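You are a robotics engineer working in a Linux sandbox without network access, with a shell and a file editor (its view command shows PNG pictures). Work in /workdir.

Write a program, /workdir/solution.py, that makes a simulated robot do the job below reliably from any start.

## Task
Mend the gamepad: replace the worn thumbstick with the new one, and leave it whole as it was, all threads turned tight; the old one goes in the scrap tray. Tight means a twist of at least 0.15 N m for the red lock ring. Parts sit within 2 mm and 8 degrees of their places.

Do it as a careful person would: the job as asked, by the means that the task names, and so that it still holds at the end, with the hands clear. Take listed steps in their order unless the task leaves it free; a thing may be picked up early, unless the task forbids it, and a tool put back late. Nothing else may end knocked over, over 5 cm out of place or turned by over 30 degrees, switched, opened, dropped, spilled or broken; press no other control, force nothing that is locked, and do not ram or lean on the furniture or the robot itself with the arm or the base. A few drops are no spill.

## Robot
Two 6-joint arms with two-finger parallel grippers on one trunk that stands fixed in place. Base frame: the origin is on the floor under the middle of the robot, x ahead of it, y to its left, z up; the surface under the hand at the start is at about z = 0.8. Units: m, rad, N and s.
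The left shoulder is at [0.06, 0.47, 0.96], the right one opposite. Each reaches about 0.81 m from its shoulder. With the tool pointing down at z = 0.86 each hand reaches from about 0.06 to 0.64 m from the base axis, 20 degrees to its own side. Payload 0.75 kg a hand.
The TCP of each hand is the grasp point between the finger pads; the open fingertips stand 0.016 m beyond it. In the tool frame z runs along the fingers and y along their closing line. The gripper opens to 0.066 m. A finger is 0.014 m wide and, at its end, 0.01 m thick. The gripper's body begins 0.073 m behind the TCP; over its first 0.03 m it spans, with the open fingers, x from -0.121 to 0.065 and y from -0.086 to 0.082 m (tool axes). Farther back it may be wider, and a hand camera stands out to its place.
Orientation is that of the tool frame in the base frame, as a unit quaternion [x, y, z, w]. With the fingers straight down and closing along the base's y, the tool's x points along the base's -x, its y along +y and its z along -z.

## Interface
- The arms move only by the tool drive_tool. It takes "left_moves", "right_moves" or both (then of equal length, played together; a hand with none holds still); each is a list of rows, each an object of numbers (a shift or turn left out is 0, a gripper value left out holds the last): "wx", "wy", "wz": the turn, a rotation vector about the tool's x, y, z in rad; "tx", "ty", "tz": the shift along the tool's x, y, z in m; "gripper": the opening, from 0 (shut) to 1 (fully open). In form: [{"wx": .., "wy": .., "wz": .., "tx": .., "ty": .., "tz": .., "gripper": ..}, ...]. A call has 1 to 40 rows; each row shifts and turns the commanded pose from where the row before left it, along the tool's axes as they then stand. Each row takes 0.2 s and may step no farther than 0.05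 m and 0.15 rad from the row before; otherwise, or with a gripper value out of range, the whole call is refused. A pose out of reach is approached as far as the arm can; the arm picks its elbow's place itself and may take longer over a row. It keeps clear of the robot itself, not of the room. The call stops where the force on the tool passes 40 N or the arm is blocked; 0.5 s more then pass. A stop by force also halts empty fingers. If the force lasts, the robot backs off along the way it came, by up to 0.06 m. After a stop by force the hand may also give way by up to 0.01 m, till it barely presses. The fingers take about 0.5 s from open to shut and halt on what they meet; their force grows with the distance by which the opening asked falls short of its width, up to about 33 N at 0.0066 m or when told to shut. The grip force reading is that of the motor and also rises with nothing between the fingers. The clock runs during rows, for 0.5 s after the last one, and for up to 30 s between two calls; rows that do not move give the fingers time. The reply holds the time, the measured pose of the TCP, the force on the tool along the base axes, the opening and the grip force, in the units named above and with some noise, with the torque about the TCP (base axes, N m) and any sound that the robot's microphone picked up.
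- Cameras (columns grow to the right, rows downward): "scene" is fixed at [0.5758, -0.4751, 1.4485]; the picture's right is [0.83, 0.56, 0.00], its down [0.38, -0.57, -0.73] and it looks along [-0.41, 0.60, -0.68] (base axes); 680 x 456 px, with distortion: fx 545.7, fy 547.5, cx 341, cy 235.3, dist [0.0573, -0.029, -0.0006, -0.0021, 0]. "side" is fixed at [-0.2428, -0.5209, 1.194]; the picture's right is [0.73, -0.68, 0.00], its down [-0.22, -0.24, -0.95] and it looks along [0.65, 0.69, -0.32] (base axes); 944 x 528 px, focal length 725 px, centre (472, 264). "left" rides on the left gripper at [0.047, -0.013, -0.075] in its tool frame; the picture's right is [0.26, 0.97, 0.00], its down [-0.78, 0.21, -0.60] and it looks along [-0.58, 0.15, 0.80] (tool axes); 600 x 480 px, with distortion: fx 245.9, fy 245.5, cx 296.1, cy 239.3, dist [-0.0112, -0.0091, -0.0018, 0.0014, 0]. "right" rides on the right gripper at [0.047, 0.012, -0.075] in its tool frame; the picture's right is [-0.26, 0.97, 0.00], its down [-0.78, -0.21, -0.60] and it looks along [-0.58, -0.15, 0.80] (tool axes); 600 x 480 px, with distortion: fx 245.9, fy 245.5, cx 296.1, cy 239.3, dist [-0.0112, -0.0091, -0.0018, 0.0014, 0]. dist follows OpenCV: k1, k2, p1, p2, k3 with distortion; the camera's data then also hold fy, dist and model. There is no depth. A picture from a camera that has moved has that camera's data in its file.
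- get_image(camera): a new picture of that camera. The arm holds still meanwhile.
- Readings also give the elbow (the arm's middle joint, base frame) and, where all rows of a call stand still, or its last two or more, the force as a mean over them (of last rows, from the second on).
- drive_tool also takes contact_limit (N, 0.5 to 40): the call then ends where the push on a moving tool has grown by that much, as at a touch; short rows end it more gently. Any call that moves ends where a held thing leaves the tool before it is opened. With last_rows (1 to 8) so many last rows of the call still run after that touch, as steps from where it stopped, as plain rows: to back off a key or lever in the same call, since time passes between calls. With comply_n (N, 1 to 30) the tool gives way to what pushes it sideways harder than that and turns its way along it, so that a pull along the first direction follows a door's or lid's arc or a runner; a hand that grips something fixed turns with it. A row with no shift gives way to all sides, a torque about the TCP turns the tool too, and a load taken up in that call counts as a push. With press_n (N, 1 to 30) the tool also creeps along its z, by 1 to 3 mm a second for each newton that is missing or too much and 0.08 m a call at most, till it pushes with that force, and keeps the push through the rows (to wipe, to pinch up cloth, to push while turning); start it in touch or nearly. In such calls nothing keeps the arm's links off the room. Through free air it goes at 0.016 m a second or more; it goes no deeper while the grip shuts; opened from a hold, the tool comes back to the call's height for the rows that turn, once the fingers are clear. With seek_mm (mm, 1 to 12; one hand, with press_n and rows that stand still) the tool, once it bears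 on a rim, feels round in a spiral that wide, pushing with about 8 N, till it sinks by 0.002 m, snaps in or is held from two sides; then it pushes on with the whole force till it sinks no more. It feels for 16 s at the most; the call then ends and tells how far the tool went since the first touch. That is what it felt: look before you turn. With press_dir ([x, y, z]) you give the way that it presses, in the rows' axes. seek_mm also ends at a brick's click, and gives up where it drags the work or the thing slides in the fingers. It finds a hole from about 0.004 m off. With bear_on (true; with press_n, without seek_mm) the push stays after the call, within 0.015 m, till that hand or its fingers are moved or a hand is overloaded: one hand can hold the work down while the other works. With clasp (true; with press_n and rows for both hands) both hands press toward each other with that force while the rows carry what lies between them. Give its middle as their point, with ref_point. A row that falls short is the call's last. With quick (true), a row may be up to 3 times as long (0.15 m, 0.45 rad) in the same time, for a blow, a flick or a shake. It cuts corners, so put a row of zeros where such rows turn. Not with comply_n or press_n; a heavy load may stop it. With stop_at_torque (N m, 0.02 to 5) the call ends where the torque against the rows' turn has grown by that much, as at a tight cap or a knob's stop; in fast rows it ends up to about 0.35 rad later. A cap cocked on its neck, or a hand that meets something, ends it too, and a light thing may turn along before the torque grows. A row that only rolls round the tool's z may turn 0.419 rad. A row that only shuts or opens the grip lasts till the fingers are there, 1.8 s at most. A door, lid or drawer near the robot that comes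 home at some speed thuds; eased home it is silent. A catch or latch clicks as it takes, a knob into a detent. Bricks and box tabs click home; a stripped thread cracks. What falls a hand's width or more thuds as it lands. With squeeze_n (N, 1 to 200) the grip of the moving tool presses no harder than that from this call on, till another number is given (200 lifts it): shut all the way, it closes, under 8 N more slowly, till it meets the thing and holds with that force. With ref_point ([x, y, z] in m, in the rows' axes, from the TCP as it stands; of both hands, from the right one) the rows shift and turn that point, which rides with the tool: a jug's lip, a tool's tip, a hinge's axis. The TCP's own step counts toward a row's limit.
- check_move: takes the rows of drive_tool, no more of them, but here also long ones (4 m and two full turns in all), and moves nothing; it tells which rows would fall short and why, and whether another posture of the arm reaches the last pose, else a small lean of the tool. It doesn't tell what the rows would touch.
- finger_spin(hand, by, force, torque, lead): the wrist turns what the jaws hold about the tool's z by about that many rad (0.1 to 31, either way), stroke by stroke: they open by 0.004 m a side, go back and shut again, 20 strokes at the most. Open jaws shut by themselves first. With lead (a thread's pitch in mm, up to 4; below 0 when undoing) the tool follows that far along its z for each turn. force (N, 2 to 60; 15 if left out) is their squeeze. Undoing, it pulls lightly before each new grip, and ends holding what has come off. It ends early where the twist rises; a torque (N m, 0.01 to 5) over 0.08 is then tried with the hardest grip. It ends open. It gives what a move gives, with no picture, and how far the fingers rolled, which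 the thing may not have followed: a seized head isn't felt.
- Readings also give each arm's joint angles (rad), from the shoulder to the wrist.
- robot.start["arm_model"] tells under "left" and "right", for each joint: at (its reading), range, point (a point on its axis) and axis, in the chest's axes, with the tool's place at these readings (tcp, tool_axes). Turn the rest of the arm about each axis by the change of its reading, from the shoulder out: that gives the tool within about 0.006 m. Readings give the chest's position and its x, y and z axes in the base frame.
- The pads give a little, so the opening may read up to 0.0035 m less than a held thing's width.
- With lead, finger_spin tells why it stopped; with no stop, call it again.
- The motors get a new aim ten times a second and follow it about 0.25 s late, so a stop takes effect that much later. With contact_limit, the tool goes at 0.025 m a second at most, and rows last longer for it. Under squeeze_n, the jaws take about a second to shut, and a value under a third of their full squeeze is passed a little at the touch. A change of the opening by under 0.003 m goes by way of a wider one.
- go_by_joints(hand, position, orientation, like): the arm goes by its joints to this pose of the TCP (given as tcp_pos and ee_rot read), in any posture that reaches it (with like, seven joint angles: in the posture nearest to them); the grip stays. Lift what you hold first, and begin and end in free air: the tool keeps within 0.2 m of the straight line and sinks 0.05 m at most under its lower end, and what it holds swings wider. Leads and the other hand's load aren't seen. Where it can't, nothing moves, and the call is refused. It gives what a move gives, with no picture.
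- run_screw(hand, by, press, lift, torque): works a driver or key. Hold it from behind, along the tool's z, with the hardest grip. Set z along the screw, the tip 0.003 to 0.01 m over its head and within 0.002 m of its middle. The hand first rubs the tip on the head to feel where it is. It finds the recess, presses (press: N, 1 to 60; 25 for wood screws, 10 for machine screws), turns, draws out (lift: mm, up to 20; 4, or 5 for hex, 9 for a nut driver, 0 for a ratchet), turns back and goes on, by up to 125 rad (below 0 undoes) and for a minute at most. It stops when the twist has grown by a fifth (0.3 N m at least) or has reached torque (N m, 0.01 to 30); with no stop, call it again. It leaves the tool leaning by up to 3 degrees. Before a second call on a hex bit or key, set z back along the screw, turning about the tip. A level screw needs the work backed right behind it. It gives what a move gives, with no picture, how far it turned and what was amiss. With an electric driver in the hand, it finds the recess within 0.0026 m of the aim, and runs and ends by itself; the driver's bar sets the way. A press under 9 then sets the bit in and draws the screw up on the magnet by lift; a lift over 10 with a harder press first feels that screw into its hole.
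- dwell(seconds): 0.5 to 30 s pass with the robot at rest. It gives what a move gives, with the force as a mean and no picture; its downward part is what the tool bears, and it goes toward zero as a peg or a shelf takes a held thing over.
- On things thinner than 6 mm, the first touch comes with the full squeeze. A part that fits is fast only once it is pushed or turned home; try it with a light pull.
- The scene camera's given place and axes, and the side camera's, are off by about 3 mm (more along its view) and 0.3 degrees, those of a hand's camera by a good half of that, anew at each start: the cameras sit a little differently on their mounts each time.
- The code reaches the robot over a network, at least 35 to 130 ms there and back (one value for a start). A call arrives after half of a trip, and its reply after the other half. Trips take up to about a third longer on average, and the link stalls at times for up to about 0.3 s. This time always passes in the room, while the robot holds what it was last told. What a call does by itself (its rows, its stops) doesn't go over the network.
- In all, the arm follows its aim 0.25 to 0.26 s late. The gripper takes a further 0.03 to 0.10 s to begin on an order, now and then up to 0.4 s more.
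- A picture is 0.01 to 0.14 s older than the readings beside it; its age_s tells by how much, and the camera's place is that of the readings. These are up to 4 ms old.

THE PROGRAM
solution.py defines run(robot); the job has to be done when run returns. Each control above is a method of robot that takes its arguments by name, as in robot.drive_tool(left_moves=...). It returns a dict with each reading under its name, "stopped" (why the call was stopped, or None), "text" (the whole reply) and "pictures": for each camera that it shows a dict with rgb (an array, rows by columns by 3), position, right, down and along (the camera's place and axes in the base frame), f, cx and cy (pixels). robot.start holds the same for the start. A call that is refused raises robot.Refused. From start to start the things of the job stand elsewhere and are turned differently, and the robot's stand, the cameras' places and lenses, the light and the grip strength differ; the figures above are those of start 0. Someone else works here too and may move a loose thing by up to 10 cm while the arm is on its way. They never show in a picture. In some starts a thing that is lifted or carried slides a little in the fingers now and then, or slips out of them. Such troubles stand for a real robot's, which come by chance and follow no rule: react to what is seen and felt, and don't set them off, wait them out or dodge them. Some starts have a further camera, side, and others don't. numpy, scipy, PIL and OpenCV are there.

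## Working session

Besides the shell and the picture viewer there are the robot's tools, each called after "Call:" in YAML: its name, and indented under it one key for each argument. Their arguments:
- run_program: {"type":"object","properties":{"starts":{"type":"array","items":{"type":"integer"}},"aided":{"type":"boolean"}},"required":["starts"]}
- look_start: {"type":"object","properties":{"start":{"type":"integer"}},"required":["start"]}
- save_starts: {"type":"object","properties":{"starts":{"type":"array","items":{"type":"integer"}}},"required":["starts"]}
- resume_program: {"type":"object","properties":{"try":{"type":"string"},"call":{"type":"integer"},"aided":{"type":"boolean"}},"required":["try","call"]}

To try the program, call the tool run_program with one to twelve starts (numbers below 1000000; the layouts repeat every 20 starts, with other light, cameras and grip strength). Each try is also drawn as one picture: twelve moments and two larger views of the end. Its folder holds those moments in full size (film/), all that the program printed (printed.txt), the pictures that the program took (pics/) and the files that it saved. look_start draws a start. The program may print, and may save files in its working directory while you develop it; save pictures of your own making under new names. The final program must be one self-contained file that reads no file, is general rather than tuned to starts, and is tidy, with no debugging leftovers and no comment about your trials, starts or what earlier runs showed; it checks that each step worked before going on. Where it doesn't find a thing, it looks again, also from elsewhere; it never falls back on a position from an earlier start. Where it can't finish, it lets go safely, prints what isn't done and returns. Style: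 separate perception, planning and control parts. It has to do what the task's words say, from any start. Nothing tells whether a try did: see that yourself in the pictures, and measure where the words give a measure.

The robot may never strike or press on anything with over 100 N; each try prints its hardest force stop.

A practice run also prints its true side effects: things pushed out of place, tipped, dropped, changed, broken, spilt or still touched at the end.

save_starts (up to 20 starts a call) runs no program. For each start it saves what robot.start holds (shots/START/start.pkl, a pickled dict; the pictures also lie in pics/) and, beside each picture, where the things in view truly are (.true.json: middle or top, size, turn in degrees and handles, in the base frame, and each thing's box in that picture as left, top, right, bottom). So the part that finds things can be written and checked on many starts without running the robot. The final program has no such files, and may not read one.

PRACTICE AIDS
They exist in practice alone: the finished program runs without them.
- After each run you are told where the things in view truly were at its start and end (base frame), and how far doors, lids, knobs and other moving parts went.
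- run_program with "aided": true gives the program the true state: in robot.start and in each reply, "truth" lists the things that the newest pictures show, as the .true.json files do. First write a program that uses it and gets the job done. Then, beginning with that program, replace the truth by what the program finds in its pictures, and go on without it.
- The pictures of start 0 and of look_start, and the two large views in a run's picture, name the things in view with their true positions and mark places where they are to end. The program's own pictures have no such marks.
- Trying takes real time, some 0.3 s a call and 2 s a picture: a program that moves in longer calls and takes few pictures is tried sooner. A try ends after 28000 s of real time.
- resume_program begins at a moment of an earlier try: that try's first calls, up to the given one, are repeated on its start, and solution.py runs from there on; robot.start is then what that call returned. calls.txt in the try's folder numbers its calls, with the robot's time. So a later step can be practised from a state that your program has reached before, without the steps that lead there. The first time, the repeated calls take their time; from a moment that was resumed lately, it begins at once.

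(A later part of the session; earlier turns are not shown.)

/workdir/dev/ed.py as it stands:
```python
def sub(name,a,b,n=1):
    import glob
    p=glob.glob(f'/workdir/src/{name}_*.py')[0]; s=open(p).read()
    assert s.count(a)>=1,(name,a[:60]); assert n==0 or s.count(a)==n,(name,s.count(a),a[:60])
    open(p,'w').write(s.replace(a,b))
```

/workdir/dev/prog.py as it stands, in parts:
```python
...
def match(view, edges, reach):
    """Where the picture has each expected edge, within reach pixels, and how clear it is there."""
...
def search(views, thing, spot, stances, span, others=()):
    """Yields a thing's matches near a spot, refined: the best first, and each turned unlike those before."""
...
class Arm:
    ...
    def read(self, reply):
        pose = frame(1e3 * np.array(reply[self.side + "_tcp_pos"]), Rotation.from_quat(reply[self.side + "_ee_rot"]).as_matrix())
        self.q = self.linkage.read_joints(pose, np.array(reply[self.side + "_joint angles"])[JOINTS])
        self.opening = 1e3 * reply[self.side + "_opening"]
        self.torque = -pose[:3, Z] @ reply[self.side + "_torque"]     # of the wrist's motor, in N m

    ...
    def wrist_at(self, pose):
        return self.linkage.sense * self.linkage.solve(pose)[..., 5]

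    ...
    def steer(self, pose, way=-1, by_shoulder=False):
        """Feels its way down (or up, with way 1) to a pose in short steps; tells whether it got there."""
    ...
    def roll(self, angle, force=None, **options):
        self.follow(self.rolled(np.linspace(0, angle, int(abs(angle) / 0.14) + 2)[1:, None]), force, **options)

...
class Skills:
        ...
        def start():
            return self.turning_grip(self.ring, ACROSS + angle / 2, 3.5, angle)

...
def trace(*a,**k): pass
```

Call:
run_program:
  starts: [220,221,222,223,224,225,226,227,228,229,230,231]
  aided: true

```text
start 220: the program ran to its end; ended at 903 s after 717 calls; force stops 0; side effects: none; picture: runs/044_start220/film.png
truly, at the start (base frame, m): new thumbstick middle [0.384, 0.216, 0.82], turned 3.0 degrees; red lock ring middle [0.363, 0.121, 0.835], turned -90.0 degrees; black oval cover middle [0.363, 0.095, 0.837], turned -90.0 degrees; worn thumbstick middle [0.363, 0.121, 0.836], turned -90.0 degrees; pad scrap top [0.332, -0.153, 0.804], turned -90.0 degrees; white trackball middle [0.47, 0.285, 0.818], turned -114.0 degrees; blue parts tray middle [0.47, 0.285, 0.808], turned -114.0 degrees; kitchen scale tare button middle [0.564, 0.335, 0.819], slid to -0.0 (shut 0.0, open 0.002); white gamepad middle [0.367, 0.095, 0.826], turned -90.0 degrees; spare part block middle [0.325, -0.057, 0.806], turned -90.0 degrees; scrap tray middle [0.332, -0.153, 0.811], turned -90.0 degrees; repair card middle [0.444, -0.117, 0.85], turned -97.0 degrees; grey resin ball cup middle [0.67, 0.22, 0.806], turned -90.0 degrees; kitchen scale middle [0.65, 0.39, 0.809], turned -90.0 degrees; cell tester key middle [0.688, 0.092, 0.818], slid to -0.0 (shut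 0.0, open 0.002); sprung contact middle [0.719, 0.145, 0.824], slid to -0.0 (shut 0.0, open 0.005)
truly, at the end (base frame, m): new thumbstick middle [0.362, 0.122, 0.836], turned -89.0 degrees; red lock ring middle [0.362, 0.122, 0.835], turned 149.0 degrees; black oval cover middle [0.362, 0.096, 0.837], turned -90.0 degrees; worn thumbstick middle [0.335, -0.143, 0.814], turned 87.0 degrees; pad scrap top [0.332, -0.152, 0.804], turned -90.0 degrees; white trackball middle [0.47, 0.285, 0.818], turned -114.0 degrees; scrap tray middle [0.332, -0.152, 0.811], turned -90.0 degrees; blue parts tray middle [0.47, 0.285, 0.808], turned -114.0 degrees; repair card middle [0.444, -0.117, 0.85], turned -97.0 degrees; white gamepad middle [0.366, 0.096, 0.826], turned -89.0 degrees; kitchen scale tare button middle [0.564, 0.335, 0.819], slid to -0.0 (shut 0.0, open 0.002); spare part block middle [0.325, -0.057, 0.806], turned -90.0 degrees
truly, parts that move: kitchen scale tare button slides from 0 (shut) to 2 (open) mm: -0 at the start, -0 to -0 on the way, -0 at the end; cell tester key slides from 0 (shut) to 2 (open) mm: -0 at the start, -0 to -0 on the way, -0 at the end; sprung contact slides from 0 (shut) to 5 (open) mm: -0 at the start, -0 to -0 on the way, -0 at the end; top drawer slides from 0 (shut) to 315 (open) mm: 0 at the start, 0 to 0 on the way, 0 at the end
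scrap worn stick: the worn thumbstick did not come free
The gamepad is mended.
calls 717 pics 102 real 1433 cpu 85 sim 903.3

start 221: the program ran to its end; ended at 780 s after 608 calls; force stops 0; side effects: none; picture: runs/044_start221/film.png
truly, at the start (base frame, m): new thumbstick middle [0.22, -0.003, 0.82], turned -125.0 degrees; red lock ring middle [0.313, 0.121, 0.835], turned -90.0 degrees; black oval cover middle [0.313, 0.095, 0.837], turned -90.0 degrees; worn thumbstick middle [0.313, 0.121, 0.836], turned -90.0 degrees; pad scrap top [0.282, -0.153, 0.804], turned -90.0 degrees; spare part block middle [0.275, -0.057, 0.806], turned -90.0 degrees; repair card middle [0.404, -0.109, 0.85], turned -84.0 degrees; scrap tray middle [0.282, -0.153, 0.811], turned -90.0 degrees; white gamepad middle [0.317, 0.095, 0.826], turned -90.0 degrees; white trackball middle [0.333, 0.306, 0.818], turned -95.0 degrees; blue parts tray middle [0.333, 0.306, 0.808], turned -95.0 degrees; steel parts dish middle [0.55, -0.13, 0.821], turned -90.0 degrees; kitchen scale tare button middle [0.514, 0.335, 0.819], slid to -0.0 (shut 0.0, open 0.002); white battery cell middle [0.629, 0.0, 0.807], turned -90.0 degrees
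truly, at the end (base frame, m): new thumbstick middle [0.312, 0.122, 0.836], turned -89.0 degrees; red lock ring middle [0.312, 0.122, 0.835], turned 142.0 degrees; black oval cover middle [0.312, 0.096, 0.837], turned -89.0 degrees; worn thumbstick middle [0.271, -0.142, 0.814], turned 120.0 degrees; pad scrap top [0.283, -0.151, 0.804], turned -90.0 degrees; white trackball middle [0.333, 0.306, 0.818], turned -95.0 degrees; blue parts tray middle [0.333, 0.306, 0.808], turned -95.0 degrees; scrap tray middle [0.283, -0.151, 0.811], turned -90.0 degrees; kitchen scale tare button middle [0.514, 0.335, 0.819], slid to -0.0 (shut 0.0, open 0.002); repair card middle [0.404, -0.109, 0.85], turned -84.0 degrees; white gamepad middle [0.316, 0.096, 0.826], turned -90.0 degrees; spare part block middle [0.275, -0.057, 0.806], turned -90.0 degrees; kitchen scale middle [0.6, 0.39, 0.809], turned -90.0 degrees; gamepad back shell middle [0.525, 0.637, 0.821], turned -90.0 degrees
truly, parts that move: kitchen scale tare button slides from 0 (shut) to 2 (open) mm: -0 at the start, -0 to -0 on the way, -0 at the end; cell tester key slides from 0 (shut) to 2 (open) mm: -0 at the start, -0 to -0 on the way, -0 at the end; sprung contact slides from 0 (shut) to 5 (open) mm: -0 at the start, -0 to -0 on the way, -0 at the end
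The gamepad is mended.
calls 608 pics 86 real 1228 cpu 56 sim 780.2

start 222: the program ran to its end; ended at 800 s after 608 calls; force stops 0; side effects: none; picture: runs/044_start222/film.png
truly, at the start (base frame, m): new thumbstick middle [0.326, -0.065, 0.81], turned 124.0 degrees; red lock ring middle [0.313, 0.121, 0.835], turned -90.0 degrees; black oval cover middle [0.313, 0.095, 0.837], turned -90.0 degrees; worn thumbstick middle [0.313, 0.121, 0.836], turned -90.0 degrees; pad scrap top [0.282, -0.153, 0.804], turned -90.0 degrees; repair card middle [0.396, -0.115, 0.85], turned -92.0 degrees; spare part block middle [0.275, -0.057, 0.806], turned -90.0 degrees; scrap tray middle [0.282, -0.153, 0.811], turned -90.0 degrees; white gamepad middle [0.317, 0.095, 0.826], turned -90.0 degrees; white trackball middle [0.346, 0.311, 0.818], turned -64.0 degrees; blue parts tray middle [0.346, 0.311, 0.808], turned -64.0 degrees; steel parts dish middle [0.55, -0.13, 0.821], turned -90.0 degrees; kitchen scale tare button middle [0.514, 0.335, 0.819], slid to -0.0 (shut 0.0, open 0.002); white battery cell middle [0.629, 0.0, 0.807], turned -90.0 degrees
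truly, at the end (base frame, m): new thumbstick middle [0.313, 0.121, 0.836], turned -93.0 degrees; red lock ring middle [0.313, 0.121, 0.835], turned 165.0 degrees; black oval cover middle [0.312, 0.095, 0.837], turned -92.0 degrees; worn thumbstick middle [0.273, -0.142, 0.814], turned 116.0 degrees; pad scrap top [0.282, -0.152, 0.804], turned -90.0 degrees; white trackball middle [0.346, 0.311, 0.818], turned -64.0 degrees; blue parts tray middle [0.346, 0.311, 0.808], turned -64.0 degrees; scrap tray middle [0.282, -0.152, 0.811], turned -90.0 degrees; kitchen scale tare button middle [0.514, 0.335, 0.819], slid to -0.0 (shut 0.0, open 0.002); white gamepad middle [0.316, 0.095, 0.826], turned -92.0 degrees; repair card middle [0.396, -0.115, 0.85], turned -92.0 degrees; spare part block middle [0.275, -0.057, 0.806], turned -90.0 degrees; kitchen scale middle [0.6, 0.39, 0.809], turned -90.0 degrees; gamepad back shell middle [0.525, 0.637, 0.821], turned -90.0 degrees
truly, parts that move: kitchen scale tare button slides from 0 (shut) to 2 (open) mm: -0 at the start, -0 to -0 on the way, -0 at the end; cell tester key slides from 0 (shut) to 2 (open) mm: -0 at the start, -0 to -0 on the way, -0 at the end; sprung contact slides from 0 (shut) to 5 (open) mm: -0 at the start, -0 to -0 on the way, -0 at the end
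plug in new stick: no hand can take the new thumbstick to its place
The gamepad is mended.
calls 608 pics 92 real 1242 cpu 65 sim 799.6

start 223: the program ran to its end; ended at 813 s after 603 calls; force stops 0; side effects: none; picture: runs/044_start223/film.png
truly, at the start (base frame, m): new thumbstick middle [0.387, 0.081, 0.82], turned 93.0 degrees; red lock ring middle [0.413, 0.221, 0.835], turned -90.0 degrees; black oval cover middle [0.413, 0.195, 0.837], turned -90.0 degrees; worn thumbstick middle [0.413, 0.221, 0.836], turned -90.0 degrees; pad scrap top [0.382, -0.053, 0.804], turned -90.0 degrees; scrap tray middle [0.382, -0.053, 0.811], turned -90.0 degrees; spare part block middle [0.375, 0.043, 0.806], turned -90.0 degrees; repair card middle [0.499, -0.013, 0.85], turned -92.0 degrees; white gamepad middle [0.417, 0.195, 0.826], turned -90.0 degrees; white trackball middle [0.52, 0.374, 0.818], turned -118.0 degrees; blue parts tray middle [0.52, 0.374, 0.808], turned -118.0 degrees; steel parts dish middle [0.65, -0.03, 0.821], turned -90.0 degrees; kitchen scale tare button middle [0.614, 0.435, 0.819], slid to -0.0 (shut 0.0, open 0.002); white battery cell middle [0.729, 0.1, 0.807], turned -90.0 degrees
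truly, at the end (base frame, m): new thumbstick middle [0.413, 0.221, 0.836], turned -90.0 degrees; red lock ring middle [0.413, 0.221, 0.835], turned 161.0 degrees; black oval cover middle [0.412, 0.195, 0.837], turned -91.0 degrees; worn thumbstick middle [0.366, -0.054, 0.821], turned -78.0 degrees; pad scrap top [0.382, -0.053, 0.804], turned -90.0 degrees; white gamepad middle [0.416, 0.195, 0.826], turned -91.0 degrees; white trackball middle [0.52, 0.374, 0.818], turned -118.0 degrees; blue parts tray middle [0.52, 0.374, 0.808], turned -118.0 degrees; kitchen scale tare button middle [0.614, 0.435, 0.819], slid to -0.0 (shut 0.0, open 0.002)
truly, parts that move: kitchen scale tare button slides from 0 (shut) to 2 (open) mm: -0 at the start, -0 to -0 on the way, -0 at the end; cell tester key slides from 0 (shut) to 2 (open) mm: -0 at the start, -0 to -0 on the way, -0 at the end; sprung contact slides from 0 (shut) to 5 (open) mm: -0 at the start, -0 to -0 on the way, -0 at the end; top drawer slides from 0 (shut) to 315 (open) mm: 0 at the start, 0 to 0 on the way, 0 at the end
remove cover: stopped in row 11 (left hand): the held thing left the tool; the commanded pose is now the measured one
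plug in new stick: the fingers shut to 28 mm on the new thumbstick, not to 20
The gamepad is mended.
calls 603 pics 94 real 1225 cpu 52 sim 813.0

start 224: the program ran to its end; ended at 853 s after 655 calls; force stops 1, the hardest at 40 N; side effects: none; picture: runs/044_start224/film.png
truly, at the start (base frame, m): new thumbstick middle [0.342, -0.071, 0.82], turned -45.0 degrees; red lock ring middle [0.413, 0.071, 0.835], turned -90.0 degrees; black oval cover middle [0.413, 0.045, 0.837], turned -90.0 degrees; worn thumbstick middle [0.413, 0.071, 0.836], turned -90.0 degrees; pad scrap top [0.382, -0.203, 0.804], turned -90.0 degrees; spare part block middle [0.375, -0.107, 0.806], turned -90.0 degrees; scrap tray middle [0.382, -0.203, 0.811], turned -90.0 degrees; white gamepad middle [0.417, 0.045, 0.826], turned -90.0 degrees; repair card middle [0.504, -0.16, 0.85], turned -90.0 degrees; white trackball middle [0.497, 0.199, 0.818], turned -89.0 degrees; blue parts tray middle [0.497, 0.199, 0.808], turned -89.0 degrees; steel parts dish middle [0.65, -0.18, 0.821], turned -90.0 degrees; kitchen scale tare button middle [0.614, 0.285, 0.819], slid to -0.0 (shut 0.0, open 0.002)
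truly, at the end (base frame, m): new thumbstick middle [0.413, 0.072, 0.836], turned -92.0 degrees; red lock ring middle [0.413, 0.072, 0.835], turned -75.0 degrees; black oval cover middle [0.412, 0.046, 0.837], turned -91.0 degrees; worn thumbstick middle [0.371, -0.189, 0.814], turned 121.0 degrees; pad scrap top [0.383, -0.201, 0.804], turned -90.0 degrees; scrap tray middle [0.383, -0.201, 0.811], turned -90.0 degrees; white trackball middle [0.497, 0.199, 0.818], turned -89.0 degrees; spare part block middle [0.375, -0.107, 0.806], turned -90.0 degrees; blue parts tray middle [0.497, 0.199, 0.808], turned -89.0 degrees; repair card middle [0.504, -0.16, 0.85], turned -90.0 degrees
truly, parts that move: kitchen scale tare button slides from 0 (shut) to 2 (open) mm: -0 at the start, -0 to -0 on the way, -0 at the end; cell tester key slides from 0 (shut) to 2 (open) mm: -0 at the start, -0 to -0 on the way, -0 at the end; sprung contact slides from 0 (shut) to 5 (open) mm: -0 at the start, -0 to -0 on the way, -0 at the end; second drawer slides from 0 (shut) to 315 (open) mm: 0 at the start, 0 to 0 on the way, 0 at the end
screw ring tight: stopped in row 12 (left hand): the force on the tool passed its limit at 40 N (the readings are from after the stop); the commanded pose is now the measured one
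The gamepad is mended.
calls 655 pics 92 real 1313 cpu 63 sim 852.5

start 225: the program ran to its end; ended at 776 s after 588 calls; force stops 0; side effects: none; picture: runs/044_start225/film.png
truly, at the start (base frame, m): new thumbstick middle [0.237, 0.001, 0.82], turned -165.0 degrees; red lock ring middle [0.313, 0.071, 0.835], turned -90.0 degrees; black oval cover middle [0.313, 0.045, 0.837], turned -90.0 degrees; worn thumbstick middle [0.313, 0.071, 0.836], turned -90.0 degrees; pad scrap top [0.282, -0.203, 0.804], turned -90.0 degrees; repair card middle [0.402, -0.165, 0.85], turned -83.0 degrees; white gamepad middle [0.317, 0.045, 0.826], turned -90.0 degrees; spare part block middle [0.275, -0.107, 0.806], turned -90.0 degrees; white trackball middle [0.437, 0.144, 0.818], turned -102.0 degrees; scrap tray middle [0.282, -0.203, 0.811], turned -90.0 degrees; blue parts tray middle [0.437, 0.144, 0.808], turned -102.0 degrees; steel parts dish middle [0.55, -0.18, 0.821], turned -90.0 degrees; kitchen scale tare button middle [0.514, 0.285, 0.819], slid to -0.0 (shut 0.0, open 0.002); grey resin ball cup middle [0.62, 0.17, 0.806], turned -90.0 degrees; cell tester key middle [0.638, 0.042, 0.818], slid to -0.0 (shut 0.0, open 0.002); white battery cell middle [0.629, -0.05, 0.807], turned -90.0 degrees
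truly, at the end (base frame, m): new thumbstick middle [0.313, 0.071, 0.836], turned 90.0 degrees; red lock ring middle [0.313, 0.072, 0.835], turned 101.0 degrees; black oval cover middle [0.312, 0.046, 0.837], turned -91.0 degrees; worn thumbstick middle [0.285, -0.191, 0.814], turned 90.0 degrees; pad scrap top [0.282, -0.203, 0.804], turned -90.0 degrees; scrap tray middle [0.282, -0.203, 0.811], turned -90.0 degrees; repair card middle [0.402, -0.165, 0.85], turned -83.0 degrees; spare part block middle [0.275, -0.107, 0.806], turned -90.0 degrees; kitchen scale tare button middle [0.514, 0.285, 0.819], slid to -0.0 (shut 0.0, open 0.002); right rear paddle middle [0.525, 0.547, 0.83], slid to -0.0 (shut 0.0, open 0.001); white trackball middle [0.437, 0.144, 0.818], turned -102.0 degrees; blue parts tray middle [0.437, 0.144, 0.808], turned -102.0 degrees; gamepad back shell middle [0.525, 0.587, 0.821], turned -90.0 degrees; left rear paddle middle [0.525, 0.627, 0.83], slid to -0.0 (shut 0.0, open 0.001); white gamepad middle [0.316, 0.045, 0.826], turned -91.0 degrees; kitchen scale middle [0.6, 0.34, 0.809], turned -90.0 degrees
truly, parts that move: kitchen scale tare button slides from 0 (shut) to 2 (open) mm: -0 at the start, -0 to -0 on the way, -0 at the end; cell tester key slides from 0 (shut) to 2 (open) mm: -0 at the start, -0 to -0 on the way, -0 at the end; right rear paddle slides from 0 (shut) to 1 (open) mm: -0 at the start, -0 to -0 on the way, -0 at the end; left rear paddle slides from 0 (shut) to 1 (open) mm: -0 at the start, -0 to -0 on the way, -0 at the end; sprung contact slides from 0 (shut) to 5 (open) mm: -0 at the start, -0 to -0 on the way, -0 at the end
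The gamepad is mended.
calls 588 pics 89 real 1248 cpu 68 sim 776.2

start 226: the program ran to its end; ended at 893 s after 633 calls; force stops 0; side effects: none; picture: runs/044_start226/film.png
truly, at the start (base frame, m): new thumbstick middle [0.279, 0.015, 0.82], turned -87.0 degrees; red lock ring middle [0.363, 0.021, 0.835], turned -90.0 degrees; black oval cover middle [0.363, -0.005, 0.837], turned -90.0 degrees; worn thumbstick middle [0.363, 0.021, 0.836], turned -90.0 degrees; pad scrap top [0.332, -0.253, 0.804], turned -90.0 degrees; repair card middle [0.453, -0.21, 0.85], turned -87.0 degrees; scrap tray middle [0.332, -0.253, 0.811], turned -90.0 degrees; spare part block middle [0.325, -0.157, 0.806], turned -90.0 degrees; white trackball middle [0.404, 0.183, 0.818], turned -71.0 degrees; blue parts tray middle [0.404, 0.183, 0.808], turned -71.0 degrees; white gamepad middle [0.367, -0.005, 0.826], turned -90.0 degrees; steel parts dish middle [0.6, -0.23, 0.821], turned -90.0 degrees; kitchen scale tare button middle [0.564, 0.235, 0.819], slid to -0.0 (shut 0.0, open 0.002); white battery cell middle [0.679, -0.1, 0.807], turned -90.0 degrees; grey resin ball cup middle [0.67, 0.12, 0.806], turned -90.0 degrees; kitchen scale middle [0.65, 0.29, 0.809], turned -90.0 degrees
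truly, at the end (base frame, m): new thumbstick middle [0.363, 0.021, 0.836], turned -91.0 degrees; red lock ring middle [0.363, 0.021, 0.835], turned 98.0 degrees; black oval cover middle [0.363, -0.005, 0.837], turned -89.0 degrees; worn thumbstick middle [0.334, -0.24, 0.814], turned 86.0 degrees; pad scrap top [0.332, -0.252, 0.804], turned -90.0 degrees; scrap tray middle [0.332, -0.252, 0.811], turned -90.0 degrees; spare part block middle [0.325, -0.157, 0.806], turned -90.0 degrees; repair card middle [0.453, -0.21, 0.85], turned -87.0 degrees; white trackball middle [0.404, 0.183, 0.818], turned -71.0 degrees; blue parts tray middle [0.404, 0.183, 0.808], turned -71.0 degrees; gamepad back shell middle [0.575, 0.537, 0.821], turned -90.0 degrees; kitchen scale tare button middle [0.564, 0.235, 0.819], slid to -0.0 (shut 0.0, open 0.002); left rear paddle middle [0.575, 0.577, 0.83], slid to -0.0 (shut 0.0, open 0.001)
truly, parts that move: kitchen scale tare button slides from 0 (shut) to 2 (open) mm: -0 at the start, -0 to -0 on the way, -0 at the end; cell tester key slides from 0 (shut) to 2 (open) mm: -0 at the start, -0 to -0 on the way, -0 at the end; left rear paddle slides from 0 (shut) to 1 (open) mm: -0 at the start, -0 to -0 on the way, -0 at the end; sprung contact slides from 0 (shut) to 5 (open) mm: -0 at the start, -0 to -0 on the way, -0 at the end; top drawer slides from 0 (shut) to 315 (open) mm: 0 at the start, 0 to 0 on the way, 0 at the end
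The gamepad is mended.
calls 633 pics 91 real 1376 cpu 73 sim 893.4

start 227: the program ran to its end; ended at 700 s after 547 calls; force stops 0; side effects: none; picture: runs/044_start227/film.png
truly, at the start (base frame, m): new thumbstick middle [0.233, 0.086, 0.82], turned 49.0 degrees; red lock ring middle [0.313, 0.171, 0.835], turned -90.0 degrees; black oval cover middle [0.313, 0.145, 0.837], turned -90.0 degrees; worn thumbstick middle [0.313, 0.171, 0.836], turned -90.0 degrees; pad scrap top [0.282, -0.103, 0.804], turned -90.0 degrees; repair card middle [0.387, -0.072, 0.85], turned -90.0 degrees; spare part block middle [0.275, -0.007, 0.806], turned -90.0 degrees; scrap tray middle [0.282, -0.103, 0.811], turned -90.0 degrees; white gamepad middle [0.317, 0.145, 0.826], turned -90.0 degrees; steel parts dish middle [0.55, -0.08, 0.821], turned -90.0 degrees; white trackball middle [0.43, 0.261, 0.818], turned -87.0 degrees; blue parts tray middle [0.43, 0.261, 0.808], turned -87.0 degrees; kitchen scale tare button middle [0.514, 0.385, 0.819], slid to -0.0 (shut 0.0, open 0.002); white battery cell middle [0.629, 0.05, 0.807], turned -90.0 degrees; purple battery cell middle [0.659, 0.05, 0.807], turned -90.0 degrees; kitchen scale middle [0.6, 0.44, 0.809], turned -90.0 degrees
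truly, at the end (base frame, m): new thumbstick middle [0.312, 0.172, 0.836], turned 93.0 degrees; red lock ring middle [0.312, 0.172, 0.835], turned 162.0 degrees; black oval cover middle [0.312, 0.146, 0.837], turned -89.0 degrees; worn thumbstick middle [0.275, -0.089, 0.814], turned 116.0 degrees; pad scrap top [0.282, -0.103, 0.804], turned -90.0 degrees; white trackball middle [0.43, 0.261, 0.818], turned -87.0 degrees; blue parts tray middle [0.43, 0.261, 0.808], turned -87.0 degrees; white gamepad middle [0.316, 0.146, 0.826], turned -89.0 degrees; kitchen scale tare button middle [0.514, 0.385, 0.819], slid to -0.0 (shut 0.0, open 0.002); scrap tray middle [0.282, -0.103, 0.811], turned -90.0 degrees; repair card middle [0.387, -0.072, 0.85], turned -90.0 degrees; kitchen scale middle [0.6, 0.44, 0.809], turned -90.0 degrees
truly, parts that move: kitchen scale tare button slides from 0 (shut) to 2 (open) mm: -0 at the start, -0 to -0 on the way, -0 at the end; cell tester key slides from 0 (shut) to 2 (open) mm: -0 at the start, -0 to -0 on the way, -0 at the end; sprung contact slides from 0 (shut) to 5 (open) mm: -0 at the start, -0 to -0 on the way, -0 at the end; top drawer slides from 0 (shut) to 315 (open) mm: 0 at the start, 0 to 0 on the way, 0 at the end
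The gamepad is mended.
calls 547 pics 87 real 1120 cpu 58 sim 699.6

start 228: the program ran to its end; ended at 792 s after 566 calls; force stops 0; side effects: none; picture: runs/044_start228/film.png
truly, at the start (base frame, m): new thumbstick middle [0.255, -0.1, 0.825], turned -80.0 degrees; red lock ring middle [0.313, 0.071, 0.835], turned -90.0 degrees; black oval cover middle [0.313, 0.045, 0.837], turned -90.0 degrees; worn thumbstick middle [0.313, 0.071, 0.836], turned -90.0 degrees; pad scrap top [0.282, -0.203, 0.804], turned -90.0 degrees; white trackball middle [0.361, 0.188, 0.818], turned -103.0 degrees; white gamepad middle [0.317, 0.045, 0.826], turned -90.0 degrees; blue parts tray middle [0.361, 0.188, 0.808], turned -103.0 degrees; repair card middle [0.404, -0.16, 0.85], turned -90.0 degrees; scrap tray middle [0.282, -0.203, 0.811], turned -90.0 degrees; spare part block middle [0.255, -0.1, 0.806], turned -80.0 degrees; kitchen scale tare button middle [0.514, 0.285, 0.819], slid to -0.0 (shut 0.0, open 0.002); steel parts dish middle [0.55, -0.18, 0.821], turned -90.0 degrees; grey resin ball cup middle [0.62, 0.17, 0.806], turned -90.0 degrees; cell tester key middle [0.638, 0.042, 0.818], slid to -0.0 (shut 0.0, open 0.002); sprung contact middle [0.669, 0.095, 0.824], slid to -0.0 (shut 0.0, open 0.005)
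truly, at the end (base frame, m): new thumbstick middle [0.312, 0.073, 0.836], turned -88.0 degrees; red lock ring middle [0.313, 0.072, 0.835], turned 95.0 degrees; black oval cover middle [0.313, 0.046, 0.837], turned -90.0 degrees; worn thumbstick middle [0.272, -0.193, 0.814], turned 130.0 degrees; pad scrap top [0.282, -0.202, 0.804], turned -90.0 degrees; scrap tray middle [0.282, -0.202, 0.811], turned -90.0 degrees; white trackball middle [0.361, 0.188, 0.818], turned -103.0 degrees; blue parts tray middle [0.361, 0.188, 0.808], turned -103.0 degrees; repair card middle [0.404, -0.16, 0.85], turned -90.0 degrees; kitchen scale tare button middle [0.514, 0.285, 0.819], slid to -0.0 (shut 0.0, open 0.002); spare part block middle [0.255, -0.1, 0.806], turned -80.0 degrees; gamepad back shell middle [0.525, 0.587, 0.821], turned -90.0 degrees; white gamepad middle [0.317, 0.046, 0.826], turned -90.0 degrees; left rear paddle middle [0.525, 0.627, 0.83], slid to -0.0 (shut 0.0, open 0.001); kitchen scale middle [0.6, 0.34, 0.809], turned -90.0 degrees; steel parts dish middle [0.55, -0.18, 0.821], turned -90.0 degrees
truly, parts that move: kitchen scale tare button slides from 0 (shut) to 2 (open) mm: -0 at the start, -0 to -0 on the way, -0 at the end; cell tester key slides from 0 (shut) to 2 (open) mm: -0 at the start, -0 to -0 on the way, -0 at the end; sprung contact slides from 0 (shut) to 5 (open) mm: -0 at the start, -0 to -0 on the way, -0 at the end; left rear paddle slides from 0 (shut) to 1 (open) mm: -0 at the start, -0 to -0 on the way, -0 at the end
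The gamepad is mended.
calls 566 pics 88 real 1274 cpu 70 sim 792.0

start 229: the program ran to its end; ended at 779 s after 607 calls; force stops 0; side effects: none; picture: runs/044_start229/film.png
truly, at the start (base frame, m): new thumbstick middle [0.384, 0.223, 0.82], turned 54.0 degrees; red lock ring middle [0.363, 0.121, 0.835], turned -90.0 degrees; black oval cover middle [0.363, 0.095, 0.837], turned -90.0 degrees; worn thumbstick middle [0.363, 0.121, 0.836], turned -90.0 degrees; pad scrap top [0.332, -0.153, 0.804], turned -90.0 degrees; white trackball middle [0.362, 0.292, 0.818], turned -102.0 degrees; blue parts tray middle [0.362, 0.292, 0.808], turned -102.0 degrees; spare part block middle [0.325, -0.057, 0.806], turned -90.0 degrees; white gamepad middle [0.367, 0.095, 0.826], turned -90.0 degrees; scrap tray middle [0.332, -0.153, 0.811], turned -90.0 degrees; repair card middle [0.445, -0.109, 0.85], turned -86.0 degrees; kitchen scale tare button middle [0.564, 0.335, 0.819], slid to -0.0 (shut 0.0, open 0.002); steel parts dish middle [0.6, -0.13, 0.821], turned -90.0 degrees; grey resin ball cup middle [0.67, 0.22, 0.806], turned -90.0 degrees; kitchen scale middle [0.65, 0.39, 0.809], turned -90.0 degrees; cell tester key middle [0.688, 0.092, 0.818], slid to -0.0 (shut 0.0, open 0.002)
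truly, at the end (base frame, m): new thumbstick middle [0.363, 0.121, 0.836], turned -89.0 degrees; red lock ring middle [0.363, 0.121, 0.835], turned -168.0 degrees; black oval cover middle [0.363, 0.095, 0.837], turned -91.0 degrees; worn thumbstick middle [0.32, -0.139, 0.814], turned 123.0 degrees; pad scrap top [0.332, -0.153, 0.804], turned -90.0 degrees; white trackball middle [0.362, 0.292, 0.818], turned -102.0 degrees; blue parts tray middle [0.362, 0.292, 0.808], turned -102.0 degrees; scrap tray middle [0.332, -0.153, 0.811], turned -90.0 degrees; kitchen scale tare button middle [0.564, 0.335, 0.819], slid to -0.0 (shut 0.0, open 0.002); white gamepad middle [0.367, 0.095, 0.826], turned -91.0 degrees; repair card middle [0.445, -0.109, 0.85], turned -86.0 degrees; spare part block middle [0.325, -0.057, 0.806], turned -90.0 degrees
truly, parts that move: kitchen scale tare button slides from 0 (shut) to 2 (open) mm: -0 at the start, -0 to -0 on the way, -0 at the end; cell tester key slides from 0 (shut) to 2 (open) mm: -0 at the start, -0 to -0 on the way, -0 at the end; sprung contact slides from 0 (shut) to 5 (open) mm: -0 at the start, -0 to -0 on the way, -0 at the end; curing time dial turns from 0 (shut) to 180 (open) degrees: 0 at the start, 0 to 0 on the way, 0 at the end
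The gamepad is mended.
calls 607 pics 98 real 1205 cpu 73 sim 778.6

start 230: the program ran to its end; ended at 832 s after 629 calls; force stops 0; side effects: none; picture: runs/044_start230/film.png
truly, at the start (base frame, m): new thumbstick middle [0.247, -0.018, 0.82], turned 125.0 degrees; red lock ring middle [0.313, 0.121, 0.835], turned -90.0 degrees; black oval cover middle [0.313, 0.095, 0.837], turned -90.0 degrees; worn thumbstick middle [0.313, 0.121, 0.836], turned -90.0 degrees; pad scrap top [0.282, -0.153, 0.804], turned -90.0 degrees; white trackball middle [0.44, 0.185, 0.818], turned -114.0 degrees; blue parts tray middle [0.44, 0.185, 0.808], turned -114.0 degrees; white gamepad middle [0.317, 0.095, 0.826], turned -90.0 degrees; spare part block middle [0.275, -0.057, 0.806], turned -90.0 degrees; repair card middle [0.407, -0.112, 0.85], turned -92.0 degrees; kitchen scale tare button middle [0.514, 0.335, 0.819], slid to -0.0 (shut 0.0, open 0.002); scrap tray middle [0.282, -0.153, 0.811], turned -90.0 degrees; grey resin ball cup middle [0.62, 0.22, 0.806], turned -90.0 degrees; kitchen scale middle [0.6, 0.39, 0.809], turned -90.0 degrees; cell tester key middle [0.638, 0.092, 0.818], slid to -0.0 (shut 0.0, open 0.002); sprung contact middle [0.669, 0.145, 0.824], slid to -0.0 (shut 0.0, open 0.005)
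truly, at the end (base frame, m): new thumbstick middle [0.313, 0.122, 0.836], turned 90.0 degrees; red lock ring middle [0.313, 0.122, 0.835], turned 101.0 degrees; black oval cover middle [0.313, 0.096, 0.837], turned -91.0 degrees; worn thumbstick middle [0.271, -0.137, 0.814], turned 139.0 degrees; pad scrap top [0.283, -0.151, 0.804], turned -90.0 degrees; scrap tray middle [0.283, -0.151, 0.811], turned -90.0 degrees; kitchen scale tare button middle [0.514, 0.335, 0.819], slid to -0.0 (shut 0.0, open 0.002); white trackball middle [0.44, 0.185, 0.818], turned -114.0 degrees; blue parts tray middle [0.44, 0.185, 0.808], turned -114.0 degrees; white gamepad middle [0.317, 0.096, 0.826], turned -90.0 degrees; repair card middle [0.407, -0.112, 0.85], turned -92.0 degrees; right rear paddle middle [0.525, 0.596, 0.83], slid to -0.0 (shut 0.0, open 0.001); spare part block middle [0.275, -0.057, 0.806], turned -90.0 degrees; kitchen scale middle [0.6, 0.39, 0.809], turned -90.0 degrees; gamepad back shell middle [0.525, 0.637, 0.821], turned -90.0 degrees
truly, parts that move: kitchen scale tare button slides from 0 (shut) to 2 (open) mm: -0 at the start, -0 to -0 on the way, -0 at the end; cell tester key slides from 0 (shut) to 2 (open) mm: -0 at the start, -0 to -0 on the way, -0 at the end; sprung contact slides from 0 (shut) to 5 (open) mm: -0 at the start, -0 to -0 on the way, -0 at the end; right rear paddle slides from 0 (shut) to 1 (open) mm: -0 at the start, -0 to -0 on the way, -0 at the end
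The gamepad is mended.
calls 629 pics 98 real 1328 cpu 63 sim 832.3

start 231: the program ran to its end; ended at 1006 s after 804 calls; force stops 0; side effects: none; picture: runs/044_start231/film.png
truly, at the start (base frame, m): new thumbstick middle [0.549, 0.056, 0.82], turned -82.0 degrees; red lock ring middle [0.413, 0.121, 0.835], turned -90.0 degrees; black oval cover middle [0.413, 0.095, 0.837], turned -90.0 degrees; worn thumbstick middle [0.413, 0.121, 0.836], turned -90.0 degrees; pad scrap top [0.382, -0.153, 0.804], turned -90.0 degrees; spare part block middle [0.375, -0.057, 0.806], turned -90.0 degrees; scrap tray middle [0.382, -0.153, 0.811], turned -90.0 degrees; repair card middle [0.501, -0.117, 0.85], turned -84.0 degrees; white gamepad middle [0.417, 0.095, 0.826], turned -90.0 degrees; white trackball middle [0.517, 0.281, 0.818], turned -56.0 degrees; steel parts dish middle [0.65, -0.13, 0.821], turned -90.0 degrees; blue parts tray middle [0.517, 0.281, 0.808], turned -56.0 degrees; white battery cell middle [0.729, 0.0, 0.807], turned -90.0 degrees; kitchen scale tare button middle [0.614, 0.335, 0.819], slid to -0.0 (shut 0.0, open 0.002)
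truly, at the end (base frame, m): new thumbstick middle [0.413, 0.121, 0.836], turned -94.0 degrees; red lock ring middle [0.413, 0.121, 0.835], turned -168.0 degrees; black oval cover middle [0.413, 0.095, 0.837], turned -91.0 degrees; worn thumbstick middle [0.386, -0.158, 0.824], turned -67.0 degrees; pad scrap top [0.382, -0.153, 0.804], turned -90.0 degrees; scrap tray middle [0.382, -0.153, 0.811], turned -90.0 degrees; white trackball middle [0.517, 0.281, 0.818], turned -56.0 degrees; blue parts tray middle [0.517, 0.281, 0.808], turned -56.0 degrees; white gamepad middle [0.417, 0.095, 0.826], turned -91.0 degrees; repair card middle [0.501, -0.117, 0.85], turned -84.0 degrees; spare part block middle [0.375, -0.057, 0.806], turned -90.0 degrees
truly, parts that move: kitchen scale tare button slides from 0 (shut) to 2 (open) mm: -0 at the start, -0 to -0 on the way, -0 at the end; cell tester key slides from 0 (shut) to 2 (open) mm: -0 at the start, -0 to -0 on the way, -0 at the end; sprung contact slides from 0 (shut) to 5 (open) mm: -0 at the start, -0 to -0 on the way, -0 at the end; top drawer slides from 0 (shut) to 315 (open) mm: 0 at the start, 0 to 0 on the way, 0 at the end
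plug in new stick: the new thumbstick stuck 15 mm over its place
screw ring tight: no hand can take the lock ring to its place
screw ring tight: no hand can take the lock ring to its place
The gamepad is mended.
calls 804 pics 128 real 1610 cpu 85 sim 1006.1
```

```bash
cd /workdir; awk '/===== screw_ring/,/===== press/' runs/044_start224/trace.txt | grep -v "pic \|fit " | cut -c1-170 | awk 'NR<=400' | grep -n "TROUBLE" ; awk '/===== screw_ring/,/===== press/' runs/044_start224/trace.txt | grep -B14 -A16 "TROUBLE" | cut -c1-170; awk '/===== screw_ring/,/===== press/' runs/044_start224/trace.txt | grep "wound\|TRUTH\|twist\|offset" | cut -c1-60 | tr '\n' ';'
```

```text
126:523 TROUBLE stopped in row 12 (left hand): the force on the tool passed its limit at 40 N (the readings are from after the stop); the commanded pose is now the measured o
516   fit gamepad 0.91 430 [-0.4  1.2 -0.5] h2.3 s0.4 [ 0.2 -0.5 -0.1 -0.1 -0.   1.9]
516   fit lock ring 0.89 155 [-1.2 27.  31.1] h-90.4 s0.8 [-0.9 -0.1  0.3 -1.8 -1.6  2.2]
516 offset 0.52 0.37 0.01
516 TRUTH lock ring [-2. 27. 36.] 252.00 0
517    l [-3.  26.7 49.2] h-39 l1 err [-1.2 -0.8 -1.1]  F [-3.6  2.4 -1.5] op52.0 
518    l [-2.4 27.4 49.3] h-40 l1 err [-0.6 -0.3  0.1]  F [ 3.8 -4.5  0.3] op52.0 
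519    l [-2.2 27.6 49.3] h-40 l1 err [0. 0. 0.] push0 F [ 1.5 -1.9 -0.4] op44.1 
519 TRUTH lock ring [-2. 27. 36.] 252.00 0
520    l [-1.3 26.6 48.7] h-135 l1 err [ 2.  -1.7  3.6] push-3 F [ 3.5 -3.7  9.6] op44.1 
520 wound 1.60
520 TRUTH lock ring [-2. 27. 36.] 156.00 0
521    l [-1.1 26.5 48.7] h-135 l1 err [ 0.1 -0.1  0. ] push0 F [ 7.9 -6.8  3.8] op44.1 
522    l [-1.4 26.5 48.2] h-135 l1 err [0. 0. 0.] push0 F [ 6.1 -6.2  0.2] op51.6 
523    l [-1.1 23.8 48.8] h-56 l2 err [0. 0. 0.] push0 F [ 2.8 -1.5  1.1] op51.6 stopped in row 12 (left hand): the force on the tool passed its limit at 40 N (the readin
523 TROUBLE stopped in row 12 (left hand): the force on the tool passed its limit at 40 N (the readings are from after the stop); the commanded pose is now the measured o
524    l [-1.  23.7 48.8] h-56 l2 err [ 0.1 -0.   0. ] push0 F [-0.6  0.   0.4] op51.6 
525    l [-1.  23.7 48.8] h-57 l2 err [-0.  -0.1 -0. ] push0 F [-1.5  1.1  0.6] op51.6 
526    l [-1.1 23.5 48.8] h-57 l2 err [0. 0. 0.] push0 F [ 0.6 -1.  -0.3] op58.7 
527    l [-1.2 23.7 58.9] h-57 l2 err [-0.   0.2 -1.9]  F [ 6.6 -7.   0.6] op58.7 
528    l [-1.3 23.5 58.9] h-57 l2 err [0. 0. 0.] push0 F [ 2.  -3.3 -1.3] op52.1 
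529 in step left [-0.3  0.2  5.7  1.5 -7.7 -8.8] [  1.  -13.8 -16.1  -0.7   4.3   3.1]
530    l [-0.5 24.1 88.1] h-40 l0 err [ 1.  -3.4  2.9]  F [-1.6  0.9 -0.7] op52.1 
531  pic left
531   fit gamepad 0.96 486 [-0.3  0.9 -0.2] h2.3 s0.4 [ 0.  -0.3  0.3 -0.  -0.  -0.1]
532    l [-0.6 24.8 72.1] h-40 l0 err [ 0.8 -2.5 -0.5]  F [-0.7 -0.5 -1.9] op52.1 
533    l [-0.4 25.7 75.5] h-40 l0 err [ 1.  -1.5  3.5]  F [ 1.  -3.1  0.8] op52.1 
534    l [-0.7 26.5 69.2] h-40 l1 err [ 0.5 -0.6 -3.2]  F [ 3.2 -3.8 -0.9] op52.1 
535    l [-0.2 25.6 71.8] h-40 l1 err [ 1.  -1.3 -0.7]  F [ 7.5 -7.9  0. ] op52.1 
536    l [-1.  26.7 74.3] h-40 l2 err [ 0.2 -0.3  2.6]  F [ 0.5 -0.8 -0.1] op52.1 
537    l [-0.6 26.3 75.5] h-40 l1 err [ 0.9 -1.   2.9]  F [ 4.5 -3.4  1. ] op52.1 
538    l [-1.6 27.2 72.6] h-40 l0 err [-0.3 -0.   0.1]  F [-5.4  4.7 -1.4] op52.1 
435 TRUTH lock ring [ 48. 239.   5.] 204.00 0;443 TRUTH lock ring [-1. 26. 57.] 10.00 1;455 TRUTH lock ring [-1. 26. 43.] 8.00 1;464 TRUTH lock ring [-1. 27. 38.] 8.00 0;468 offset 0.19 1.88 0.01;468 TRUTH lock ring [-1. 27. 38.] 8.00 0;482 TRUTH lock ring [-1. 27. 38.] 8.00 0;483 wound 0.27;483 TRUTH lock ring [ 0. 27. 38.] -88.00 0;487 offset 0.50 1.98 0.01;487 TRUTH lock ring [-2. 27. 38.] -85.00 0;492 TRUTH lock ring [-1. 27. 38.] -86.00 0;493 wound 0.53;493 TRUTH lock ring [-2. 27. 38.] 178.00 0;497 offset 0.54 1.56 0.01;497 TRUTH lock ring [-2. 27. 38.] 178.00 0;498 TRUTH lock ring [-1. 27. 38.] 178.00 0;499 wound 0.80;499 TRUTH lock ring [-1. 27. 37.] 82.00 0;503 offset 0.51 1.16 0.01;503 TRUTH lock ring [-1. 27. 37.] 82.00 0;504 TRUTH lock ring [-1. 27. 37.] 82.00 0;505 wound 1.07;505 TRUTH lock ring [-1. 27. 37.] -14.00 0;509 offset 0.46 0.75 0.01;509 TRUTH lock ring [-1. 27. 37.] -14.00 0;511 TRUTH lock ring [-1. 27. 37.] -14.00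 0;512 wound 1.33;512 TRUTH lock ring [-1. 27. 36.] 250.00 0;516 offset 0.52 0.37 0.01;516 TRUTH lock ring [-2. 27. 36.] 252.00 0;519 TRUTH lock ring [-2. 27. 36.] 252.00 0;520 wound 1.60;520 TRUTH lock ring [-2. 27. 36.] 156.00 0;548 TRUTH lock ring [-1. 27. 36.] 156.00 0;549 wound 1.86;549 TRUTH lock ring [ 0. 26. 36.] 60.00 0;553 offset 0.47 -0.62 0.01;553 TRUTH lock ring [ 1. 26. 36.] 59.00 0;561 TRUTH lock ring [ 0. 26. 36.] 59.00 0;562 wound 1.98;562 TRUTH lock ring [ 1. 25. 37.] 18.00 1;566 offset 0.44 -0.80 0.01;566 TRUTH lock ring [ 1. 26. 35.] 19.00 0;570 TRUTH lock ring [ 0. 26. 36.] 18.00 0;571 twist 0.13 0.09;572 twist 0.22 0.22;573 twist 0.25 0.22;574 twist 0.29 0.29;575 twist 0.26 0.26;575 wound 1.99;575 TRUTH lock ring [ 0. 26. 35.] 14.00 0;579 offset 0.50 -0.83 0.02;579 TRUTH lock ring [ 0. 26. 35.] 14.00 0;
```

```bash
cd /workdir; python - <<'EOF'
import re,glob,numpy as np
rows=[]
for f in sorted(glob.glob('runs/04[0124]_*/trace.txt')):
    L=open(f).read().splitlines(); pad=None; prev=None
    for l in L:
        m=re.search(r'fit gamepad \S+ \d+ \[(.*?)\] h(\S+)',l)
        if m: pad=np.array(m.group(1).split(),float); ph=float(m.group(2))
        m=re.match(r'(\d+)\s+([lr]) \[(.*?)\] h(\S+) l\d+ err \[(.*?)\].*F \[(.*?)\] op(\S+)',l)
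        if m:
            cur=(np.array(m.group(3).split(),float),float(m.group(4)),float(m.group(7)),m.group(2))
            if prev and pad is not None and cur[3]==prev[3] and 49<cur[2]<54 and 49<prev[2]<54 and cur[0][2]<56 and prev[0][2]<56 and abs(cur[0][1]-26)<6 and 70<abs((cur[1]-prev[1]+180)%360-180)<110:
                rows.append((min(cur[0][2],prev[0][2])-16-pad[2],np.linalg.norm((cur[0]-prev[0])[:2]),f[5:17],m.group(1),(cur[0]-prev[0]).round(1),ph))
            prev=cur
z=np.array([r[0] for r in rows]); d=np.array([r[1] for r in rows])
print(len(z),np.percentile(z,[0,1,5,25,50,75,95,100]).round(1))
for lo,hi in((0,33),(33,33.5),(33.5,34),(34,35),(35,40)):
    k=(z>=lo)&(z<hi); print(lo,hi,k.sum(),np.percentile(d[k],[50,90,100]).round(1))
for r in sorted(rows,key=lambda r:-r[1])[:8]: print(np.round(r[0],1),*r[2:])
EOF
```

```text
719 [32.5 32.8 33.3 34.2 35.2 35.9 36.7 37.9]
0 33 8 [1.7 2.9 3.4]
33 33.5 37 [1.1 1.9 3.7]
33.5 34 95 [1.3 1.9 2.9]
34 35 164 [1.3 2.1 2.8]
35 40 415 [1.1 1.9 2.7]
33.0 040_start147 480 [ 2.7 -2.5  1.4] 2.3
32.8 044_start224 162 [ 1.4  3.1 -1. ] -0.4
33.6 042_start215 440 [ 0.9  2.8 -0.3] 1.0
34.2 042_start215 417 [ 0.6  2.7 -0.2] 0.6
33.8 040_start143 476 [-1.1 -2.5  0.1] 2.6
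34.4 042_start215 455 [0.8 2.6 0.6] 2.5
35.6 040_start156 531 [ 2.7 -0.3  1.4] 0.2
32.7 044_start224 523 [ 0.3 -2.7  0.6] 2.3
```

```bash
cd /workdir/dev; python - <<'EOF'
from ed import sub
sub('g','''        else:
            arm.roll(arm.wrist_at(start()) - arm.wrist)
''','''        else:
            arm.steer(start(), way=1, by_shoulder=True)
            arm.roll(arm.wrist_at(start()) - arm.wrist)
''')
EOF
cd ..; awk '/===== scrap/,/===== plug/' runs/044_start220/trace.txt | grep -v "pic " | grep -B24 -A3 "TROUBLE" | cut -c1-140;  awk '/===== scrap/,/===== plug/' runs/044_start220/trace.txt | grep "plan\|hold\|drawn\|HEARD"; echo; grep -B12 -A14 "TROUBLE" runs/044_start231/trace.txt | grep -v "pic \|   [lr] " | cut -c1-140
```

```text
242    r [-4.6 20.7 55.9] h-90 l45 err [ 0.5 -2.2 -1.5]  F [5.9 8.4 0.4] op32.1 
243    r [-5.2 21.5 55.7] h-90 l45 err [-0.1 -1.4 -2.1]  F [1.2 2.5 0. ] op32.1 
244    r [-5.6 21.9 55.6] h-90 l45 err [-0.5 -0.9 -2.1]  F [ 2.   3.7 -1. ] op32.1 
245    r [-5.6 21.9 56.7] h-90 l46 err [-0.5 -0.9 -0.9]  F [ 2.2  3.8 -1.3] op32.1 
246    r [-5.1 21.8 56.4] h-90 l45 err [ 0.1 -0.9 -0.3]  F [ 1.5  1.2 -1.3] op32.1 
247    r [-5.5 23.5 57.1] h-90 l46 err [-0.2  0.9  0.7]  F [1.2 1.7 0.3] op32.1 
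248    r [-5.4 22.4 57. ] h-90 l46 err [-0.1 -0.3 -0. ]  F [ 4.3  5.4 -0.2] op32.1 
249    r [-5.3 21.9 56.6] h-90 l46 err [0. 0. 0.] push0 F [ 0.1  1.3 -0.4] op17.9 
249 TRUTH worn thumbstick [-1. 27. 36.] 0.00 1
250    r [-5.2 20.6 57.2] h-90 l45 err [-0.1 -2.6 -9.4] push1 F [ 7.4 10.6 -7.1] op17.9 
251   fit worn thumbstick 0.51 52 [-4.6 28.1 18. ] h1.7 s3.1 [ 0.8 -0.9 -1.1 -2.  -1.7  1.1]
251   fit gamepad 0.78 264 [-4.8  4.8  2.6] h0.7 s0.3 [ 0.1  0.1 -0.2  0.2 -0.4  0.1]
251 drawn -0.56 pad lifted -0.24
252    r [-3.6 22.6 61.3] h-95 l47 err [ -0.7 -10.8 -32.3] push10 F [  1.1  -0.7 -13.6] op17.9 
253   fit worn thumbstick 0.58 52 [-5.2 27.7 20.4] h-0.1 s9.1 [-0.7 -3.7 -2.1 -7.7  0.5  0. ]
253   fit gamepad 0.84 218 [-4.8  4.9  3.7] h1.0 s1.1 [-0.   0.1  1.  -0.7  0.5  0.3]
253 drawn 0.92 pad lifted 0.80
254 HEARD pop
254    r [-5.2 23.5 62. ] h-90 l46 err [0.2 1.6 5.4] push0 F [1.1 0.7 8.5] op17.9 
255    r [-5.1 23.1 61.2] h-91 l46 err [ 0.1 -0.4 -0.8] push0 F [ 2.4  3.7 -2. ] op17.9 
256    r [-5.5 22.9 61. ] h-91 l46 err [0. 0. 0.] push0 F [ 3.7  5.9 -1. ] op30.7 
257    l [-25.3  80.8  67.4] h-1 l40 err [-0.5  0.5  2.2]  F [ 0.6 -0.8  0.6] op0.1 
258    l [-25.8 113.7 117.8] h-1 l41 err [-0.   0.5  2.3]  F [0.3 0.4 1.7] op0.1 
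259    l [-131.   310.3  250.8] h0 l0 err [-2.5  2.2  1.6]  F [-2.8  0.5 -3.5] op0.1 
259 TROUBLE the worn thumbstick did not come free
260    r [-5.8 22.3 61. ] h-91 l46 err [0. 0. 0.] push0 F [ 2.8  3.3 -1. ] op30.7 
261    r [-5.9 22.2 61. ] h-91 l46 err [-0.1 -0.1 -0. ] push0 F [ 2.   3.4 -0.9] op30.7 
262    r [-6.5 22.5 61.2] h-91 l46 err [0. 0. 0.] push0 F [-0.8  0.8 -0.2] op38.7 
211 plan worn thumbstick right 2.66 19.50 [ 0.5 17.8 55.2] h90.8 s134.9
211 hold left [-23.5  71.7  44.3] h-180.0 s138.0
251 drawn -0.56 pad lifted -0.24
253 drawn 0.92 pad lifted 0.80
254 HEARD pop
263 plan worn thumbstick right 3.15 19.50 [-5.3 25.6 58.8] h92.0 s134.3
264 hold left [-23.5  72.9  43.3] h-180.0 s132.0
305 drawn 8.26 pad lifted 0.21
323 drawn 17.40 pad lifted 0.15
334 drawn 21.97 pad lifted 0.33

465   fit new thumbstick 0.93 63 [106.2 -16.3   0. ] h-1.7 s1.1 [ 0.   0.1  0.   0.1 -0.1 -0.9]
465 put new thumbstick height 0.01 [-1.2  1.3 -0. ]
465 TRUTH new thumbstick [107. -17.  22.] 1.00 1
469   fit new thumbstick 0.78 69 [106.4 -17.2  -1.5] h-1.5 s0.6 [-0.3 -0.3 -3.5 -0.5  0.8  0.1]
469 TRUTH new thumbstick [107. -18.  20.] 1.00 0
470 TROUBLE the new thumbstick stuck 15 mm over its place
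473 plan new thumbstick left 0.66 19.50 [101.7 -17.3  34.3] h178.3 s150.4
476   fit new thumbstick 0.93 103 [108.2 -16.9  -3. ] h0.7 s0.3 [ 1.8  0.2 -1.5 -0.6 -0.3  2.2]
479   fit new thumbstick 0.87 114 [108.  -16.3  -3. ] h0.9 s0.2 [-0.2  0.6  0.   0.3  0.   0.2]
--
583   fit lock ring 0.91 177 [121.4 105.4  -1.5] h-42.8 s1.4 [-0.2  0.1 -0.1  0.4  2.4  0.4]
583 put lock ring height -1.54 [-1.4 -0.4  1.5]
583 TRUTH lock ring [123. 105.   5.] -65.00 1
587   fit lock ring 0.93 173 [122.1 106.1  -2.6] h-41.4 s2.2 [-0.4  0.4 -1.  -0.1  2.   1.4]
587 TRUTH lock ring [124. 105.   4.] -65.00 0
588 TROUBLE no hand can take the lock ring to its place
591 TROUBLE no hand can take the lock ring to its place
594 plan lock ring left 2.03 44.60 [122.8 106.1  16.4] h108.7 s177.8
597   fit lock ring 0.83 154 [123.1 105.8  -2.6] h-40.0 s3.7 [ 1.   0.5  0.1 -1.4  0.7  1.4]
599   fit lock ring 0.88 170 [123.1 106.   -2.4] h-44.8 s1.7 [-0.1  0.1  0.2  1.7 -1.  -4.8]
```

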